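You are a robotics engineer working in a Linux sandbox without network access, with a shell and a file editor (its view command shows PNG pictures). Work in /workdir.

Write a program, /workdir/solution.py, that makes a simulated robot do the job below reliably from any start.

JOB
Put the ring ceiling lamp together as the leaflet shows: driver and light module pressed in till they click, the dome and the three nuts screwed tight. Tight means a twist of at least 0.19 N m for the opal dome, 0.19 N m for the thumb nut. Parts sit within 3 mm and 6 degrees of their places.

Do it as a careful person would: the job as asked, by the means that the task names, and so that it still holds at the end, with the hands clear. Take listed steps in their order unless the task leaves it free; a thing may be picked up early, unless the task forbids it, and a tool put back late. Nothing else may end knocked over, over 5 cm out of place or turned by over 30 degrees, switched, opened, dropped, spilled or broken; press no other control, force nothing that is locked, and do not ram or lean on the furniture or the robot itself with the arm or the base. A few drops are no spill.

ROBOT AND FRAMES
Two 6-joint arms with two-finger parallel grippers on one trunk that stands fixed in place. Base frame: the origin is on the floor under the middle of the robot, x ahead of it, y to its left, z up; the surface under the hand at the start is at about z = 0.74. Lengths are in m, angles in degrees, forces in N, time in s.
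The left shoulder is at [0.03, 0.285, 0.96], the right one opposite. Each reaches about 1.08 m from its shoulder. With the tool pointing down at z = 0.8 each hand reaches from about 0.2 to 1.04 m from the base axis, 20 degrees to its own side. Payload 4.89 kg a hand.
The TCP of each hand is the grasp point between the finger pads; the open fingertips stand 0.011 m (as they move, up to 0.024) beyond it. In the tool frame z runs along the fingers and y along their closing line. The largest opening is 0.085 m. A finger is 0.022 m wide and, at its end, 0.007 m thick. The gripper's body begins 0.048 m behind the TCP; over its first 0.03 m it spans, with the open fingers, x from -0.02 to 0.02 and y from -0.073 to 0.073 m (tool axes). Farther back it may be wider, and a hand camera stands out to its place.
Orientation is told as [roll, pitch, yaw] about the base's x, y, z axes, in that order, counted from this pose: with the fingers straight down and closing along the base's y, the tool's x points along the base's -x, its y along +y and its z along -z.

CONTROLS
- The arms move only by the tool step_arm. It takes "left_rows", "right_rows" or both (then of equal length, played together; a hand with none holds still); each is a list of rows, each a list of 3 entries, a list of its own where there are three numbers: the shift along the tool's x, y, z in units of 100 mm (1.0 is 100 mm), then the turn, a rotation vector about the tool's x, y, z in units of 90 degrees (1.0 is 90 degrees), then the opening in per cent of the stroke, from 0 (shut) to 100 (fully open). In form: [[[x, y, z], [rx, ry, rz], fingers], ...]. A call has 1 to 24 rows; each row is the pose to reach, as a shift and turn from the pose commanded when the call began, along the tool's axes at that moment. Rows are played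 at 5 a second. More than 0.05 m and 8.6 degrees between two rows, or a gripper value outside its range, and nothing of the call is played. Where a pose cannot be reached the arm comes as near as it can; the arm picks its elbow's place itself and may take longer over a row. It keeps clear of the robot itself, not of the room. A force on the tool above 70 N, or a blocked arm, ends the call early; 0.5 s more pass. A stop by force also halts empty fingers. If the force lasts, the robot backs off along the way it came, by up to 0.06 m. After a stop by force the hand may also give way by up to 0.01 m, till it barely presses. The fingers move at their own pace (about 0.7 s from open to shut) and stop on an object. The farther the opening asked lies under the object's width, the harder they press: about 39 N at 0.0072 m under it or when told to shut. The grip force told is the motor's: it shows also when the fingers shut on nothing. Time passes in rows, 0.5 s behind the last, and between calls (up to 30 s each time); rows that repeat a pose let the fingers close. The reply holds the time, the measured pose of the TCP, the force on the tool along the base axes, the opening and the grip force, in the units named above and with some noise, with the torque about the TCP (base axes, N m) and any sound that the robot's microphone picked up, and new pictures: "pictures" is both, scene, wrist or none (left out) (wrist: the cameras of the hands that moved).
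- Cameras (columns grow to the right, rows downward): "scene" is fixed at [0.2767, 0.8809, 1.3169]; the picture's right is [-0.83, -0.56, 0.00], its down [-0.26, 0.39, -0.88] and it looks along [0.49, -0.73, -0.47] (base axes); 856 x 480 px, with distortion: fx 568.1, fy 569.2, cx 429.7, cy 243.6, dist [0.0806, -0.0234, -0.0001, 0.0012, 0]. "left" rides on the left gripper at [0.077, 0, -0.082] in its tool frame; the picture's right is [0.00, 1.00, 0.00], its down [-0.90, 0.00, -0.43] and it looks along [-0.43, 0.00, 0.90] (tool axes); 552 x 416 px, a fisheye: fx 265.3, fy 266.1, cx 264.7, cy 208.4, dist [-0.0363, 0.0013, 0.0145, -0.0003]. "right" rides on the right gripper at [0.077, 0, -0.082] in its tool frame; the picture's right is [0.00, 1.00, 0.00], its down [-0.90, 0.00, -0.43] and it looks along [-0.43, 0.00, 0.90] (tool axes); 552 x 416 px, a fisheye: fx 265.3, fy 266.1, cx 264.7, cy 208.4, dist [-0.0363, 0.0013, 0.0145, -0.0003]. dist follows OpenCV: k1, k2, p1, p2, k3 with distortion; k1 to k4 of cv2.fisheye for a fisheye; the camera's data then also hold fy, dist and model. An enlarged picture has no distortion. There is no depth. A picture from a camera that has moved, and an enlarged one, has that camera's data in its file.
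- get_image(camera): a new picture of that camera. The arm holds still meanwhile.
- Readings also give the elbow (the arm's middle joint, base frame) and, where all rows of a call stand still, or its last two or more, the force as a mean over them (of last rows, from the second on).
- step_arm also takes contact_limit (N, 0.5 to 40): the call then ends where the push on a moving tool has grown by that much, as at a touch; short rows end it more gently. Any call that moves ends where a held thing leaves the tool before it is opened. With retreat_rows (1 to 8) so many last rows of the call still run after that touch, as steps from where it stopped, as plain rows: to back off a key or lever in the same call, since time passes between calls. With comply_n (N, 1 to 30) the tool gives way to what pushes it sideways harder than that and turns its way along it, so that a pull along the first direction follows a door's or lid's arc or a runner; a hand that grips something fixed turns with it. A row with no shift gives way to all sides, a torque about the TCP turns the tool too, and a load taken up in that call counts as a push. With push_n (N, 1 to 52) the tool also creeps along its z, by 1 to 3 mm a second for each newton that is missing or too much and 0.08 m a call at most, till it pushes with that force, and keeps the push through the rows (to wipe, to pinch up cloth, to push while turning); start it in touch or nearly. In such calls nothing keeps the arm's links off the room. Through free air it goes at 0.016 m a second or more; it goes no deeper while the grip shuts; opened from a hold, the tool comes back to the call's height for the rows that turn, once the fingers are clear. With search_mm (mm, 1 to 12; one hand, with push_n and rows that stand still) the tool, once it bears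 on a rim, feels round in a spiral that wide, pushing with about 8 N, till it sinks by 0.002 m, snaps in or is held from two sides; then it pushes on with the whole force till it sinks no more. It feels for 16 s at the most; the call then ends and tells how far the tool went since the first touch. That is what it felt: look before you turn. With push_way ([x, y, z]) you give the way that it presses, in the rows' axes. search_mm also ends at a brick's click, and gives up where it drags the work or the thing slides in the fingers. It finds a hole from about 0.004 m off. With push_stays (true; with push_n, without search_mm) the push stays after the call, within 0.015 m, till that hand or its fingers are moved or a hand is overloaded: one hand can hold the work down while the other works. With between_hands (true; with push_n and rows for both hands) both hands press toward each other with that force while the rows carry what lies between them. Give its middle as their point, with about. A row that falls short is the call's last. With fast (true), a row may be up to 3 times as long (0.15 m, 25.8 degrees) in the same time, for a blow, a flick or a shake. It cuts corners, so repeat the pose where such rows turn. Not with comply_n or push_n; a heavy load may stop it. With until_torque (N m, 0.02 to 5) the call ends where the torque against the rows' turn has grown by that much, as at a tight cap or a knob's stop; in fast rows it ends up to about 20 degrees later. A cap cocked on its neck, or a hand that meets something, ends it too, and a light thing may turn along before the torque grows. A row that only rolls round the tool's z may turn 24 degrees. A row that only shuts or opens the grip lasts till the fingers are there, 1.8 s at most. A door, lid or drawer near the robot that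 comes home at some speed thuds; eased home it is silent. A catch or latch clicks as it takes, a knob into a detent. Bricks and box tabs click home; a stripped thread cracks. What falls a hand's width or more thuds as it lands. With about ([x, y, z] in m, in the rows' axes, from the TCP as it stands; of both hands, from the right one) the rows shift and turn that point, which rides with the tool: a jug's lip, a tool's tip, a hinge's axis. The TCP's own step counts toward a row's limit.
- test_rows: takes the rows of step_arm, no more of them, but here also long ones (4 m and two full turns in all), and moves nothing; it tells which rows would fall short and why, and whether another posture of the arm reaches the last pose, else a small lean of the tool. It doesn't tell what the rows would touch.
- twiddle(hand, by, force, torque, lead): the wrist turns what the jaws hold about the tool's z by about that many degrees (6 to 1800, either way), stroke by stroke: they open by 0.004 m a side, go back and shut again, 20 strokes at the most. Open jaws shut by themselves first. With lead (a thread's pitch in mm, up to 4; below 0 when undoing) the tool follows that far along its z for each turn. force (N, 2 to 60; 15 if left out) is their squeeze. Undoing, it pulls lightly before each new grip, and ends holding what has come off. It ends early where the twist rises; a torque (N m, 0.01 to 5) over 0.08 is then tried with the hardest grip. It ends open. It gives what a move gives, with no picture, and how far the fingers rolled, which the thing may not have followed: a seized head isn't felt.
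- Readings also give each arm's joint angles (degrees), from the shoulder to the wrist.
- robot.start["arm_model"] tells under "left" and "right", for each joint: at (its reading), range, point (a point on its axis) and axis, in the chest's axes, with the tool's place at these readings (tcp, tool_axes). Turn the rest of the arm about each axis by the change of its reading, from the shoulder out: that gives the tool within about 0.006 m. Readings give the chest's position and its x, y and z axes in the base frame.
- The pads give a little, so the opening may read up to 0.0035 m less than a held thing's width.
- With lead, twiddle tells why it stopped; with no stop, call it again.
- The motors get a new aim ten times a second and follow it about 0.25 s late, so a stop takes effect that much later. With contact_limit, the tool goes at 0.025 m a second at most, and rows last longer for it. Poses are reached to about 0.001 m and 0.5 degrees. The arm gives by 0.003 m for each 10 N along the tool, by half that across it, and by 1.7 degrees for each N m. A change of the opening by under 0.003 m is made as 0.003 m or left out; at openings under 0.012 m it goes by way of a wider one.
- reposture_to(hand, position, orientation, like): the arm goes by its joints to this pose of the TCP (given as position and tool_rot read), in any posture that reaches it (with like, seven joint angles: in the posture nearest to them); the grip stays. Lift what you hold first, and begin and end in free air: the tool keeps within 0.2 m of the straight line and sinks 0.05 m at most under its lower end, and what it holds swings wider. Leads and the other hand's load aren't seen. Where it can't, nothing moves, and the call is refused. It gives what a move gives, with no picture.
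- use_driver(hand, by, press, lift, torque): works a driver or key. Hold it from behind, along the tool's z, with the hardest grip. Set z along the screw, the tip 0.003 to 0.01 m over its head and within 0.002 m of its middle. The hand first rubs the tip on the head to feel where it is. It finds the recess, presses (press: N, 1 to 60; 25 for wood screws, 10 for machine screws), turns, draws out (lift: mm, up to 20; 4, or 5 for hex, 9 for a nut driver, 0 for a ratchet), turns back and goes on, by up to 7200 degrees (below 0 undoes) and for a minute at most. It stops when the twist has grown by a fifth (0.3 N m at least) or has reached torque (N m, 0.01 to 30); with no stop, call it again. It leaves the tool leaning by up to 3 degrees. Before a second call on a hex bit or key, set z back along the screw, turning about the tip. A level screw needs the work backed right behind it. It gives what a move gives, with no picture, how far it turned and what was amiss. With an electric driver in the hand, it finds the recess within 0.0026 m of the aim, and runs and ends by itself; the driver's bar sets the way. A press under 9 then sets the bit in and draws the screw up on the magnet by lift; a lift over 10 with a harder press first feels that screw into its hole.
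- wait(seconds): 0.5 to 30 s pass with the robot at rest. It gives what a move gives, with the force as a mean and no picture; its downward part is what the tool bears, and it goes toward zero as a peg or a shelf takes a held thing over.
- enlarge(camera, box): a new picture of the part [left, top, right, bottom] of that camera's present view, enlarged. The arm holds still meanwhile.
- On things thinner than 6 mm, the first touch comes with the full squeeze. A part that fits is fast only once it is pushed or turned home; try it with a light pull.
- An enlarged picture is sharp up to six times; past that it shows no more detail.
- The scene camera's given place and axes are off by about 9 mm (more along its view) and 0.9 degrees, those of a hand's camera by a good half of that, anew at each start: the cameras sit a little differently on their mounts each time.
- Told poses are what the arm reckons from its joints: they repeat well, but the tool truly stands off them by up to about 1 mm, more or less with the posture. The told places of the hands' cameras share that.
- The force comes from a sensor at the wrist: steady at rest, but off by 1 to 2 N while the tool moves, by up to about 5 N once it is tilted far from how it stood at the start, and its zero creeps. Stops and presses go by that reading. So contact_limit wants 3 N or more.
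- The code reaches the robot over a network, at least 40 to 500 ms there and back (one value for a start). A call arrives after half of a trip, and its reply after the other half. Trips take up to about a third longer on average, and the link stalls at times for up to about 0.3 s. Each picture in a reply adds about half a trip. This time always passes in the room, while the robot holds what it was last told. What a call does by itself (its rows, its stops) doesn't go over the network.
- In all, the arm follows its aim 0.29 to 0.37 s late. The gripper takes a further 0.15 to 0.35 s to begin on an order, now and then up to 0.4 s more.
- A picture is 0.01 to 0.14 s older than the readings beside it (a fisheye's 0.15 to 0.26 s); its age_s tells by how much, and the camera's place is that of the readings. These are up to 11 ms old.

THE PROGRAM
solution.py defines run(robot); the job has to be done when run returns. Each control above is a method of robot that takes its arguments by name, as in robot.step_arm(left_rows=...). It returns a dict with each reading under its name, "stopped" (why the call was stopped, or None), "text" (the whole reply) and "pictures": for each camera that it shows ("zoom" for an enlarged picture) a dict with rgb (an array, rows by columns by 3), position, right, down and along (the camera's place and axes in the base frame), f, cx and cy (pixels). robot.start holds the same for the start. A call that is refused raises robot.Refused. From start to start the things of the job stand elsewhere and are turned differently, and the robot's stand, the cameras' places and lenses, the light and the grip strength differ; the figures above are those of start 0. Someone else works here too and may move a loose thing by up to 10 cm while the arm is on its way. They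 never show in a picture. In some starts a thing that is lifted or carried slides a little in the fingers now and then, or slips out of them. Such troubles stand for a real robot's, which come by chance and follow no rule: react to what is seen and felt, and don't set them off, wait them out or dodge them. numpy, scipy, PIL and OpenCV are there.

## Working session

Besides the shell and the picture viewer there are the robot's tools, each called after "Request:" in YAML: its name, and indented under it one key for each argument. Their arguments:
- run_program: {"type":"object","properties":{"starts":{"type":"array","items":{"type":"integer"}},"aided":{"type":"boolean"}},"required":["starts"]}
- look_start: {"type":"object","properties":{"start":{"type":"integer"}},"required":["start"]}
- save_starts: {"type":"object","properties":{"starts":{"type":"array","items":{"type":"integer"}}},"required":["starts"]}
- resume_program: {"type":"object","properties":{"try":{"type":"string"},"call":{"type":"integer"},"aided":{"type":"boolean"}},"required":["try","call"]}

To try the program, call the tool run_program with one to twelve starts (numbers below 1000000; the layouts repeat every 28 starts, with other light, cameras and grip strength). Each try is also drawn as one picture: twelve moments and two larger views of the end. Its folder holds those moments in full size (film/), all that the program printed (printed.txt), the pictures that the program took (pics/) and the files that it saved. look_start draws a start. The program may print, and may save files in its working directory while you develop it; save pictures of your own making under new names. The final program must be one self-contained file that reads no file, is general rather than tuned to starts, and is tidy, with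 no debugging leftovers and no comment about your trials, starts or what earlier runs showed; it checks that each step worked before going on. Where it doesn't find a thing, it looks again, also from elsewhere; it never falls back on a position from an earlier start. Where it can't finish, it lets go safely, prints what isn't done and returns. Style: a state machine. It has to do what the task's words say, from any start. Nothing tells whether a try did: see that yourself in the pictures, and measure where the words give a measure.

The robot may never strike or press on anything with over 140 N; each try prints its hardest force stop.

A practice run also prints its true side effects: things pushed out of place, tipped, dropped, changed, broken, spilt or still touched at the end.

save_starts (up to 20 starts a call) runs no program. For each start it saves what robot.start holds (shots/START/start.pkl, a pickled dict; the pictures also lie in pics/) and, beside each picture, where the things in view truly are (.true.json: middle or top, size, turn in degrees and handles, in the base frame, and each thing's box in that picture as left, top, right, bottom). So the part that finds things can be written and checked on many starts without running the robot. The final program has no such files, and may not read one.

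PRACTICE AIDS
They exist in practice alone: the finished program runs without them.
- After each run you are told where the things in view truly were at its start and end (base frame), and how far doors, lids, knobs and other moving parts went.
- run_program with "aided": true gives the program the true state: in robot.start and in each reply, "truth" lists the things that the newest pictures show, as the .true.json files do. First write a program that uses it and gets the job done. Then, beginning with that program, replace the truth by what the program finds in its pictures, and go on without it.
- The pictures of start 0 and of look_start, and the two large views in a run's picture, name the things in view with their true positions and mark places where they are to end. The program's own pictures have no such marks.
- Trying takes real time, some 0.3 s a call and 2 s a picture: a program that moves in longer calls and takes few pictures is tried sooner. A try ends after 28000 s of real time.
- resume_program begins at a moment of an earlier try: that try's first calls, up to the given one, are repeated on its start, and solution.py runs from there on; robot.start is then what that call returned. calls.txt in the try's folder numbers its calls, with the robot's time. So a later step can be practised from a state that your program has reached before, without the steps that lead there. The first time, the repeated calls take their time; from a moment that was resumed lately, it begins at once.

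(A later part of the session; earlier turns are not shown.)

```bash
cd /workdir && grep -A75 "^c184 t272" runs/016_start3/log.txt | grep -v "spot lamp\|  lamp" | head -34 | cut -c1-175; echo; grep -A45 "^c450 t666" runs/016_start3/log.txt | grep "turn\|torq\|spot nut" | grep -v REGRIP| cut -c1-175 | tail -12; grep -i "spot \(small\|large\|sleeve\|nut\|dome\|light\|cover\|driver\)" runs/016_start3/log.txt | awk '{printf "%s%s ",substr($4,1,3),$(NF-2)}'
```

```text
c184 t272 cpu10 LOWER dome w57.6
     f043 pic188 spot_held dome (676.2 141.3 792.5 l0.3,0.2 y155.4) sh 1.00 n 70 held (-0.6 0.0 35.0 l0.0,-0.4 y-31.4)
     c195 l {'contact_limit': 5} p[677.0, 141.5, 815.1] F[0.9, 0.0, 0.1] T[-0.01, 0.13, 0.03] w57.6 g42 stopped in row 8 (left hand): CONTACT; the commanded pose now lies on t
c195 t288 cpu10 TURN dome w57.6
     c196 l {'push_n': 6, 'until_torque': 0.15} p[676.7, 141.7, 813.7] F[1.9, 0.0, 5.6] T[-0.21, 0.18, 0.04] w57.6 g42  
     c197 l {'push_n': 6, 'until_torque': 0.15} p[677.1, 141.6, 813.3] F[-1.9, 1.1, 6.3] T[-0.05, 0.13, 0.03] w57.6 g43  
c197 t296 cpu10 REGRIP dome turned 240 w57.6
c207 t311 cpu10 TURN dome turned 240 w57.6
     c208 l {'push_n': 6, 'until_torque': 0.15} p[676.9, 141.8, 812.8] F[-1.7, -0.1, 6.5] T[0.28, -0.05, 0.05] w57.6 g43  
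     c209 l {'push_n': 6, 'until_torque': 0.15} p[677.6, 142.0, 812.0] F[-2.1, 0.7, 5.9] T[-0.14, -0.14, 0.06] w57.6 g42  
c209 t318 cpu10 REGRIP dome turned 480 w57.6
c219 t333 cpu10 TURN dome turned 480 w58.0
     c220 l {'push_n': 6, 'until_torque': 0.15} p[676.9, 141.1, 811.1] F[-1.1, 1.1, 0.8] T[-0.04, 0.07, -0.23] w58.0 g43 stopped in row 8 (left hand): the torque grew by the a
c220 t335 cpu10 REGRIP dome turned 525 w58.0
c229 t347 cpu10 TIGHTEN dome turned 525 w57.2
     c230 l {'push_n': 5, 'until_torque': 0.22} p[676.7, 141.4, 812.1] F[0.1, 0.2, 0.3] T[0.02, 0.02, -0.24] w57.2 g43 stopped in row 3 (left hand): the torque grew by the amo
c230 t348 cpu10 RELEASE dome turned 529 w57.2
c232 t352 cpu10 INSPECT dome turned 529 w64.0
     f045 pic235 spot dome (676.7 141.4 776.4 l-0.3,-0.2 y-86.7) sh 1.00 n 90
c235 t358 cpu11 CHOOSE small ring w85.1
c235 t358 cpu11 LOOK small ring w85.1 [sleeve (667.1 279.7 742.0 l0.0,0.0 y0.0) aside]
     f046 pic239 spot sleeve (667.1 280.8 742.0 l-0.0,0.0 y0.1) sh 0.99 n 80
     f047 pic239 spot nut (668.2 277.6 742.0 l-0.0,-0.0 y14.4) sh 0.29 n 72
c239 t361 cpu11 PICK small ring w85.1
     grasp ('left', '(667.1 280.8 774.2 l0.0,-0.0 y15.1)', 0.018, False, 'roll 16 stretch 0.513')
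     f048 pic242 spot sleeve (667.2 280.6 742.0 l-0.1,0.0 y0.3) sh 0.97 n 80
     f049 pic251 spot_held sleeve (667.0 280.4 787.0 l-0.2,0.3 y0.4) sh 1.00 n 46 held (0.2 0.1 32.3 l0.1,0.3 y14.6)
c251 t377 cpu11 SET_DOWN small ring w18.1
     f050 pic254 spot_held sleeve (678.3 359.9 762.2 l-0.2,0.1 y0.8) sh 1.00 n 46 held (0.2 0.1 32.2 l0.1,0.4 y14.6)
     c257 l {'contact_limit': 4} p[680.0, 359.7, 774.5] F[0.1, 0.1, -0.4] T[-0.01, 0.01, 0.01] w18.1 g43 stopped in row 7 (left hand): CONTACT; the commanded pose now lies on 
c259 t389 cpu12 CHOOSE small ring w33.6
c259 t389 cpu12 LOOK small ring w33.6 [small ring (598.4 546.3 742.0 l0.0,0.0 y0.0)]
     f051 pic263 spot small ring (596.0 544.6 741.4 l-0.0,0.0 y53.1) sh 0.93 n 216
c263 t395 cpu13 PICK small ring w85.1

     c500 l {'push_n': 4, 'until_torque': 0.15} p[743.4, 146.2, 874.3] F[-1.0, 0.5, 3.4] T[-0.01, 0.04, 0.02] w24.9 g43  
c507 t764 cpu20 TURN nut turned 1621 w24.9
     c508 l {'push_n': 4, 'until_torque': 0.15} p[743.1, 146.2, 874.0] F[1.9, 2.3, 3.0] T[0.05, 0.08, 0.01] w24.9 g43  
c515 t778 cpu20 TURN nut turned 1921 w24.9
     c516 l {'push_n': 4, 'until_torque': 0.15} p[742.5, 145.5, 872.0] F[0.3, -0.4, 0.0] T[0.01, -0.03, -0.24] w24.3 g43 stopped in row 14 (left hand): the torque grew by the 
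c523 t792 cpu20 TIGHTEN nut turned 2179 w24.9
     c524 l {'push_n': 5, 'until_torque': 0.22} p[742.5, 146.4, 873.0] F[0.7, 0.7, -0.3] T[-0.05, 0.05, -0.17] w24.9 g43 stopped in row 2 (left hand): the torque grew by the a
c524 t792 cpu20 RELEASE nut turned 2180 w24.9
c527 t797 cpu20 INSPECT nut turned 2180 w36.9
     f101 pic531 spot nut (745.0 145.3 841.5 l-0.0,0.0 y-70.5) sh 0.81 n 72
     f102 pic535 spot nut (908.3 -34.0 741.7 l-0.0,0.0 y-2.9) sh 0.96 n 72
     f103 pic541 spot nut (908.7 -32.5 741.7 l0.0,0.0 y-2.8) sh 0.99 n 72
lar0.73 dri0.98 lig0.20 dom0.23 dri1.00 dri0.98 cov1.00 cov0.93 cov0.93 lig0.97 dom0.18 lig0.99 lig0.98 dom1.00 dom1.00 dom1.00 sle0.99 nut0.29 sle0.97 sma0.93 sma0.88 sma0.80 sle0.96 nut0.26 sle0.97 sle0.85 sle0.94 nut0.21 sle0.97 sle0.77 sle1.00 nut0.26 sle0.97 sle0.80 lar0.92 lar0.94 lar0.75 nut0.88 nut0.92 nut0.81 nut0.96 nut0.99 nut0.99 nut0.96 nut0.81 nut0.97 nut0.97 nut0.75 
```

```bash
cd /workdir && wc -l src/*.py dev/*.py && cat src/a_head.py src/b_shapes.py
```

```text
   110 src/a_head.py
   314 src/b_shapes.py
   279 src/c_view.py
   167 src/d_find.py
   184 src/e_hand.py
   140 src/f_bench.py
   501 src/g_job.py
    30 dev/common.py
    89 dev/e4.py
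    12 dev/e5.py
    89 dev/e6.py
    84 dev/e6b.py
    13 dev/e7.py
    15 dev/e8.py
   121 dev/trace.py
  2148 total
"""Assemble the ring ceiling lamp as its leaflet shows.

The left hand builds the lamp; the right hand brings parts that lie beyond the left one's reach.
Every part is found with the hand cameras, by laying a model of its edges over the picture.
Lengths are in metres and angles in degrees, unless a name says otherwise.
"""
import collections
import enum
import itertools

import cv2
import numpy as np
from scipy import ndimage
from scipy.spatial.transform import Rotation

UP = np.array([0.0, 0.0, 1.0])
DOWN = np.diag([-1.0, 1.0, -1.0])               # the tool's axes with the fingers straight down
CAMERA_AT = np.array([0.077, 0.0, -0.082])      # a hand's camera in its tool frame
CAMERA_AXES = Rotation.from_euler("y", -25.5, degrees=True).as_matrix() @ np.array(
    [[0.0, -1.0, 0.0], [1.0, 0.0, 0.0], [0.0, 0.0, 1.0]])


# ---------------------------------------------------------------------------------------------
# Poses
# ---------------------------------------------------------------------------------------------

def turn(vector):
    """The rotation matrix of a rotation vector in degrees."""
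    return Rotation.from_rotvec(np.array(vector, float), degrees=True).as_matrix()


def turn_of(matrix):
    return Rotation.from_matrix(matrix).as_rotvec(degrees=True)


def spin(angle):
    return turn([0.0, 0.0, angle])


def heading(angle):
    return np.array([np.cos(np.radians(angle)), np.sin(np.radians(angle)), 0.0])


def bearing(vector):
    return float(np.degrees(np.arctan2(vector[1], vector[0])))


def wrap(angle, period=360.0):
    return (angle + period / 2) % period - period / 2


def unit(vectors):
    return vectors / (np.linalg.norm(vectors, axis=-1, keepdims=True) + 1e-12)


def apart(a, b):
    """The level distance between two points."""
    return float(np.hypot(a[0] - b[0], a[1] - b[1]))


def lean_of(axis):
    """The smallest rotation vector that takes the vertical to this axis."""
    across = np.cross(UP, axis)
    return unit(across) * np.degrees(np.arctan2(np.linalg.norm(across), axis[2]))


def lattice(reach, step, axes=np.eye(3)[:2]):
    """Shifts that cover a square spanned by two axes."""
    line_up = np.arange(-reach, reach + step / 2, step)
    return np.array(list(itertools.product(line_up, line_up))) @ axes


class Pose:
    """A place and a turn; `a @ b` chains two of them."""

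    def __init__(self, p=(0.0, 0.0, 0.0), R=None):
        self.p = np.array(p, float)
        self.R = np.eye(3) if R is None else R

    def __matmul__(self, other):
        return Pose(self.R @ other.p + self.p, self.R @ other.R)

    def inverse(self):
        return Pose(-self.p @ self.R, self.R.T)

    def out(self, points):
        return np.asarray(points) @ self.R.T + self.p

    def into(self, points):
        return (np.asarray(points) - self.p) @ self.R

    def shifted(self, by):
        return Pose(self.p + by, self.R)

    def turned(self, vector, about=None):
        """The pose turned by a rotation vector about a point, its own origin if left out."""
        about = self.p if about is None else about
        return Pose(about + turn(vector) @ (self.p - about), turn(vector) @ self.R)

    def at_height(self, z):
        return Pose([self.p[0], self.p[1], z], self.R)

    @property
    def tilt(self):
        return float(np.linalg.norm(lean_of(self.R[:, 2])))

    @property
    def yaw(self):
        return bearing((turn(-lean_of(self.R[:, 2])) @ self.R)[:, 0])


# ---------------------------------------------------------------------------------------------
# The parts' shapes. Each has its origin in the middle of its foot.
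# ---------------------------------------------------------------------------------------------

GREY, BRASS, ANY = 0, 1, 2      # what changes at an edge: brightness, yellowness or either
NEAR, FAR, ALL = 1, -1, 0       # the half of a circle that makes an edge, seen from the camera

STUD_CIRCLE, STUD_RADIUS, STUD_TOP = 0.0662, 0.003, 0.112
STUD_ANGLES = (90.0, 210.0, 330.0)
STUDS = [STUD_CIRCLE * heading(angle) for angle in STUD_ANGLES]
WINDOWS = range(30, 360, 60)    # the hand's yaws at which its knuckles pass between the studs
MIDDLE = np.zeros(3)


def edge_rows(points, tangents, outward, channel, sign, keyed):
    """Edge points as rows: point, tangent, outward direction, channel, sign, keyed.

    The sign tells whether the channel rises (1) or falls (-1) outward, or either (0).
    Keyed edges are those that tell how the part is turned about its axis.
    """
    count = len(points)
    return np.c_[points, np.broadcast_to(tangents, (count, 3)), np.broadcast_to(outward, (count, 3)),
                 np.tile([channel, sign, keyed], (count, 1))]


def circle(eye, centre, radius, z, count, half, channel, sign):
    angles = (np.arange(count) + 0.5) * 2 * np.pi / count
    outward = np.c_[np.cos(angles), np.sin(angles), np.zeros(count)]
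    points = centre + radius * outward + z * UP
    rows = edge_rows(points, np.cross(UP, outward), outward, channel, sign, centre.any())
    return rows if half == ALL else rows[half * np.sum(unit(eye - points) * outward, 1) > 0.03]


def flanks(eye, centre, radius, low, high, count, channel, sign):
    """The two sides of an upright cylinder."""
    spread = np.degrees(np.arccos(min(radius / max(apart(eye, centre), 1e-6), 1.0)))
    rows = []
    for side in (1, -1):
        outward = heading(bearing(eye - centre) + side * spread)
        points = centre + radius * outward + np.linspace(low, high, count)[:, None] * UP
        rows.append(edge_rows(points, UP, outward, channel, sign, centre.any()))
    return np.vstack(rows)[:2 * count * (apart(eye, centre) > 0.2 * (eye[2] - high) + radius)]


def line(start, end, outward, count, channel, sign):
    return edge_rows(np.linspace(start, end, count), unit(np.subtract(end, start)), outward, channel, sign, True)


def outline(eye, cloud, count, channel, sign):
    """The outline of the convex body that a cloud of points spans."""
    middle = cloud.mean(0)
    seen = (cloud - eye) @ turn(lean_of(unit(middle - eye)))
    flat = (seen[:, :2] / seen[:, 2:]).astype(np.float32)
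    order = cv2.convexHull(flat, returnPoints=False)[:, 0]
    order = np.r_[order, order[0]]
    run = np.r_[0, np.cumsum(np.linalg.norm(np.diff(flat[order], axis=0), axis=1))]
    stops = (np.arange(count) + 0.5) * run[-1] / count
    k = np.searchsorted(run, stops) - 1
    chords = cloud[order[k + 1]] - cloud[order[k]]
    points = cloud[order[k]] + chords * ((stops - run[k]) / (run[k + 1] - run[k]))[:, None]
    return edge_rows(points, unit(chords), unit(points - middle), channel, sign, False)


def lathe(profile, sides=48):
    angles = np.arange(sides) * 2 * np.pi / sides
    return np.vstack([np.c_[r * np.cos(angles), r * np.sin(angles), np.full(sides, z)] for r, z in profile])


class Shape:
    """What the eye and the hand need to know of a part.

    tubes: upright tubes that enclose it; blinds: those that can hide its own edges;
    width: where it is gripped; tips: how high above its foot the fingertips go then;
    slack: how much wider the fingers open to let go of it in the lamp;
    period: the least turn about its axis after which it looks the same, 0 if it is round;
    face: the height at which most of it shows from above.
    """
    name, radius, height, width, tips, period = "", 0.0, 0.0, 0.0, 0.0, 0.0
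    colour, face, slack, blinds = GREY, 0.012, 0.011, ()

    @property
    def wheel(self):
        """Whether it is one of the large round parts."""
        return self.radius > 0.05

    @property
    def tubes(self):
        return [(MIDDLE, -1.0, self.radius, 0.0, self.height)]

    def grips(self, final):
        """The ways to take it: the place, the hand's yaw and the width. Only `final` ones fit into the lamp."""
        return [(MIDDLE, yaw, self.width) for yaw in range(0, 360, 15)]

    def bounds(self, margin):
        return lathe([(self.radius + margin, 0.0), (self.radius + margin, self.height)], 12)


class Canopy(Shape):
    name, radius, height, period = "canopy", 0.0852, STUD_TOP, 360.0
    inner, floor, wall, boss, face = 0.0811, 0.005, 0.027, 0.0069, 0.014
    blinds = [(MIDDLE, inner, radius, 0.0, wall)] + [(stud, -1.0, 0.0069, 0.0, 0.0273) for stud in STUDS] + [
        (stud, -1.0, STUD_RADIUS, 0.0, STUD_TOP - 0.002) for stud in STUDS]
    tubes = [(MIDDLE, -1.0, radius, 0.0, 0.012)] + blinds

    def edges(self, eye):
        rows = [circle(eye, MIDDLE, self.radius, self.wall, 70, FAR, GREY, 1),
                circle(eye, MIDDLE, self.radius, 0.0, 70, NEAR, GREY, 1),
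                circle(eye, MIDDLE, self.inner, self.wall, 70, NEAR, GREY, -1),
                circle(eye, MIDDLE, self.inner, self.floor, 70, FAR, GREY, -1)]
        for stud in STUDS:
            rows += [flanks(eye, stud, self.boss, 0.008, 0.024, 4, GREY, 1),
                     circle(eye, stud, self.boss, self.floor, 12, NEAR, GREY, 1),
                     circle(eye, stud, self.boss, 0.0273, 12, FAR, GREY, 1)]
        for x, (wall, sign) in itertools.product((1, -1), ((0.0, 1), (0.0028, -1))):
            end, side = x * (0.0337 + wall), 0.0166 + wall
            rows.append(line((end, -0.012, 0.0116), (end, 0.012, 0.0116), (x, 0, 0), 5, GREY, sign))
            rows += [line((x * 0.018, y * side, 0.0116), (x * 0.03, y * side, 0.0116), (0, y, 0), 3, GREY, sign)
                     for y in (1, -1)]
        return np.vstack(rows + [Studs(0.04).edges(eye)])


class Studs(Shape):
    """The canopy's studs, from the height at which they are bare."""
    name, period = "studs", 120.0
    tip = lathe([(STUD_RADIUS, STUD_TOP - 0.004), (STUD_RADIUS, STUD_TOP - 0.0016), (0.0018, STUD_TOP)], 24)

    def __init__(self, bare, studs=STUDS):
        self.bare, self.studs = bare, studs

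    def edges(self, eye):
        rows = []
        for stud in self.studs:
            tip = outline(eye, self.tip + stud, 20, ANY, 0)
            count = int(6 + 120 * (STUD_TOP - self.bare))
            rows += [flanks(eye, stud, STUD_RADIUS, self.bare + 0.001, STUD_TOP - 0.002, count, ANY, 0),
                     tip[tip[:, 2] > STUD_TOP - 0.0017]]
        rows = np.vstack(rows)
        rows[:, -1] = 1
        return rows


class Driver(Shape):
    name, radius, height, width, tips, period = "driver", 0.036, 0.0202, 0.066, 0.009, 180.0
    cloud = np.vstack([0.002 * lathe([(np.cos(t), np.sin(t)) for t in np.linspace(-1.5, 1.5, 5)], 12) + corner
                       for corner in itertools.product((-0.031, 0.031), (-0.014, 0.014), (0.002, 0.0182))])
    tubes = [(np.array([x, 0.0, 0.0]), -1.0, 0.02, 0.0, 0.0202) for x in (-0.019, 0.0, 0.019)]

    def grips(self, final):
        return [(MIDDLE, yaw, self.width if yaw % 180 else 0.032) for yaw in range(90, 361, 180 if final else 90)]

    def edges(self, eye):
        rows = outline(eye, self.cloud, 90, ANY, 0)
        rows[:, -1] = 1
        return rows


class Plate(Shape):
    name, radius, height, width, tips, period = "cover plate", 0.0852, 0.0165, 0.0492, 0.0055, 120.0
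    thickness, bore, face = 0.0034, 0.0204, 0.002
    blinds = [(MIDDLE, bore, width / 2, thickness, height)]
    tubes = [(MIDDLE, -1.0, radius, 0.0, thickness)] + blinds

    def grips(self, final):
        return [(MIDDLE, yaw, self.width) for yaw in WINDOWS] if final else super().grips(final)

    def edges(self, eye):
        return np.vstack([circle(eye, MIDDLE, self.radius, self.thickness, 80, FAR, GREY, 1),
                          circle(eye, MIDDLE, self.radius, 0.0, 80, NEAR, GREY, 1),
                          circle(eye, MIDDLE, self.width / 2, self.height, 36, ALL, BRASS, -1),
                          circle(eye, MIDDLE, self.bore, self.height, 36, ALL, BRASS, 1)]
                         + [circle(eye, hole, 0.0036, self.thickness, 20, NEAR, GREY, -1) for hole in STUDS]
                         + [circle(eye, hole, 0.0036, 0.0, 14, FAR, GREY, -1) for hole in STUDS])


class Module(Shape):
    name, radius, height, width, tips = "light module", 0.02, 0.0234, 0.04, 0.015
    cloud = lathe([(0.0195, 0.0), (0.02, 0.0005), (0.02, 0.022), (0.019, 0.023)])

    def edges(self, eye):
        rows = [outline(eye, self.cloud, 60, ANY, 0)]
        if eye[2] > self.height:
            rows += [circle(eye, MIDDLE, 0.00905, self.height, 36, ALL, BRASS, -1),
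                     circle(eye, MIDDLE, 0.01705, 0.023, 20, ALL, GREY, 0)]
        return np.vstack(rows)


class Dome(Shape):
    name, radius, height, width, tips, slack = "dome", 0.0292, 0.04, 0.058, 0.016, 0.006
    cloud = lathe([(0.0293, 0.0), (0.0292, 0.026), (0.0286, 0.0276), (0.0267, 0.0302), (0.0237, 0.0333),
                   (0.0197, 0.0362), (0.012, 0.0388), (0.002, 0.04)])

    def edges(self, eye):
        return outline(eye, self.cloud, 90, ANY, 0)


class Ring(Shape):
    height, width, tips, period = 0.0273, 0.011, 0.008, 120.0
    boss, boss_top, foot, face = 0.0077, 0.0218, 0.004, 0.018

    def __init__(self, name, radius):
        self.name, self.radius = name, radius
        self.inner, self.outer = radius - 0.0108, radius - 0.0018
        self.blinds = [(MIDDLE, self.inner, self.outer, self.foot, self.height)] + [
            (stud, 0.0036, self.boss, 0.0, self.boss_top) for stud in STUDS]

    @property
    def tubes(self):
        spokes = [(r * heading(angle), -1.0, 0.004, 0.011, 0.02) for angle in STUD_ANGLES
                  for r in np.arange(0.076, self.inner, 0.007)]
        return [(MIDDLE, self.inner, self.radius, self.foot, self.height)] + self.blinds[1:] + spokes

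    def grips(self, final):
        angles = [stud + 60 + aside for stud in STUD_ANGLES for aside in (-24, 0, 24)]
        return [((self.radius - 0.0054) * heading(angle), angle + side, self.width)
                for angle in angles for side in (90, -90)]

    def edges(self, eye):
        rows = [circle(eye, MIDDLE, self.outer, self.height, 110, FAR, GREY, 1),
                circle(eye, MIDDLE, self.outer, self.height - 0.0016, 110, NEAR, GREY, 1),
                circle(eye, MIDDLE, self.inner, self.height, 110, NEAR, GREY, -1)]
        for stud in STUDS:
            rows += [flanks(eye, stud, self.boss, 0.003, 0.019, 5, GREY, 1),
                     circle(eye, stud, self.boss, 0.0, 18, NEAR, GREY, 1),
                     circle(eye, stud, self.boss, self.boss_top, 18, FAR, GREY, 1),
                     circle(eye, stud, 0.0036, self.boss_top, 12, ALL, GREY, 1)]
        return np.vstack(rows)


class Sleeve(Shape):
    name, radius, height, width, tips = "sleeve", 0.009, 0.026, 0.018, 0.008
    colour = BRASS
    cloud = lathe([(0.0086, 0.0), (0.00895, 0.0004), (0.00895, 0.0256), (0.0086, 0.026)], 32)

    def edges(self, eye):
        rows = [outline(eye, self.cloud, 60, BRASS, -1)]
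        if not 0 < eye[2] < self.height:
            rows.append(circle(eye, MIDDLE, 0.00365, self.height * (eye[2] > 0), 20, ALL, GREY, 1))
        return np.vstack(rows)


class Nut(Shape):
    name, radius, height, width, tips, period = "nut", 0.0125, 0.018, 0.025, 0.005, 30.0
    colour = BRASS
    cloud = lathe([(0.009, 0.0), (0.0126, 0.0038), (0.0126, 0.0148), (0.008, 0.017), (0.001, 0.018)], 12)

    def edges(self, eye):
        rows = outline(eye, self.cloud, 72, BRASS, -1)
        rows[:, -1] = 1
        return rows


CANOPY, DRIVER, PLATE, MODULE, DOME, SLEEVE, NUT = Canopy(), Driver(), Plate(), Module(), Dome(), Sleeve(), Nut()
SMALL_RING, LARGE_RING = Ring("small ring", 0.1), Ring("large ring", 0.13)


# ---------------------------------------------------------------------------------------------
# The leaflet's steps
# ---------------------------------------------------------------------------------------------

class Step:
    """A part's seat in the canopy's frame, and how it gets there.

    mouth, rest, seat: the heights of its foot where something begins to guide it, where it stops
    by itself and where it is home; thread: how far it is screwed in;
    yaws: how the hand may stand there, for a part whose own turn makes no difference.
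    """

    def __init__(self, shape, mouth, rest, seat, at=MIDDLE, thread=0.0, yaws=()):
        self.shape, self.mouth, self.rest, self.thread, self.yaws = shape, mouth, rest, thread, yaws
        self.seat = Pose(at + seat * UP)
        self.clicks = rest > seat and not thread


STEPS = [Step(DRIVER, 0.0117, 0.0072, 0.0052),
         Step(PLATE, STUD_TOP, 0.0277, 0.0277),
         Step(MODULE, 0.0442, 0.0377, 0.0317, yaws=WINDOWS),
         Step(DOME, 0.0442, 0.038, 0.034, thread=540.0, yaws=WINDOWS),
         Step(SMALL_RING, STUD_TOP, 0.0316, 0.0316),
         *[Step(SLEEVE, STUD_TOP, 0.054, 0.054, stud, yaws=(angle, angle + 180))
           for stud, angle in zip(STUDS, STUD_ANGLES)],
         Step(LARGE_RING, STUD_TOP, 0.08, 0.08),
         *[Step(NUT, STUD_TOP, 0.108, 0.102, stud, 2160.0, range(0, 360, 15)) for stud in STUDS]]


class Lamp(Shape):
    """The canopy with the parts of these steps on it."""
    name, height, period = "lamp", STUD_TOP, 360.0

    def __init__(self, steps):
        self.parts = [(CANOPY, MIDDLE)] + [(step.shape, step.seat.p) for step in steps]
        self.radius = max(shape.radius for shape, _ in self.parts)
        tops = [at[2] + (shape.boss_top if isinstance(shape, Ring) else shape.height)
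                for shape, at in self.parts if shape in (SMALL_RING, SLEEVE, LARGE_RING)]
        capped = [at for shape, at in self.parts if shape is NUT]
        self.studs = Studs(max(tops + [0.035]), [stud for stud in STUDS if all(apart(stud, at) for at in capped)])

    def tubes_of(self, parts):
        return [(centre + at * [1, 1, 0], inner, outer, low + at[2], high + at[2])
                for shape, at in parts for centre, inner, outer, low, high in shape.tubes]

    @property
    def tubes(self):
        return self.tubes_of(self.parts)

    def edges(self, eye):
        rows = []
        for index, (shape, at) in enumerate(self.parts):
            own = shape.edges(eye - at)
            own = own[~behind_tubes(own[:, :3], eye - at, shape.blinds, -0.0004)]
            own[:, :3] += at
            others = self.tubes_of(self.parts[:index] + self.parts[index + 1:])
            rows.append(own[~behind_tubes(own[:, :3], eye, others, 0.0004)])
        return np.vstack(rows)
```

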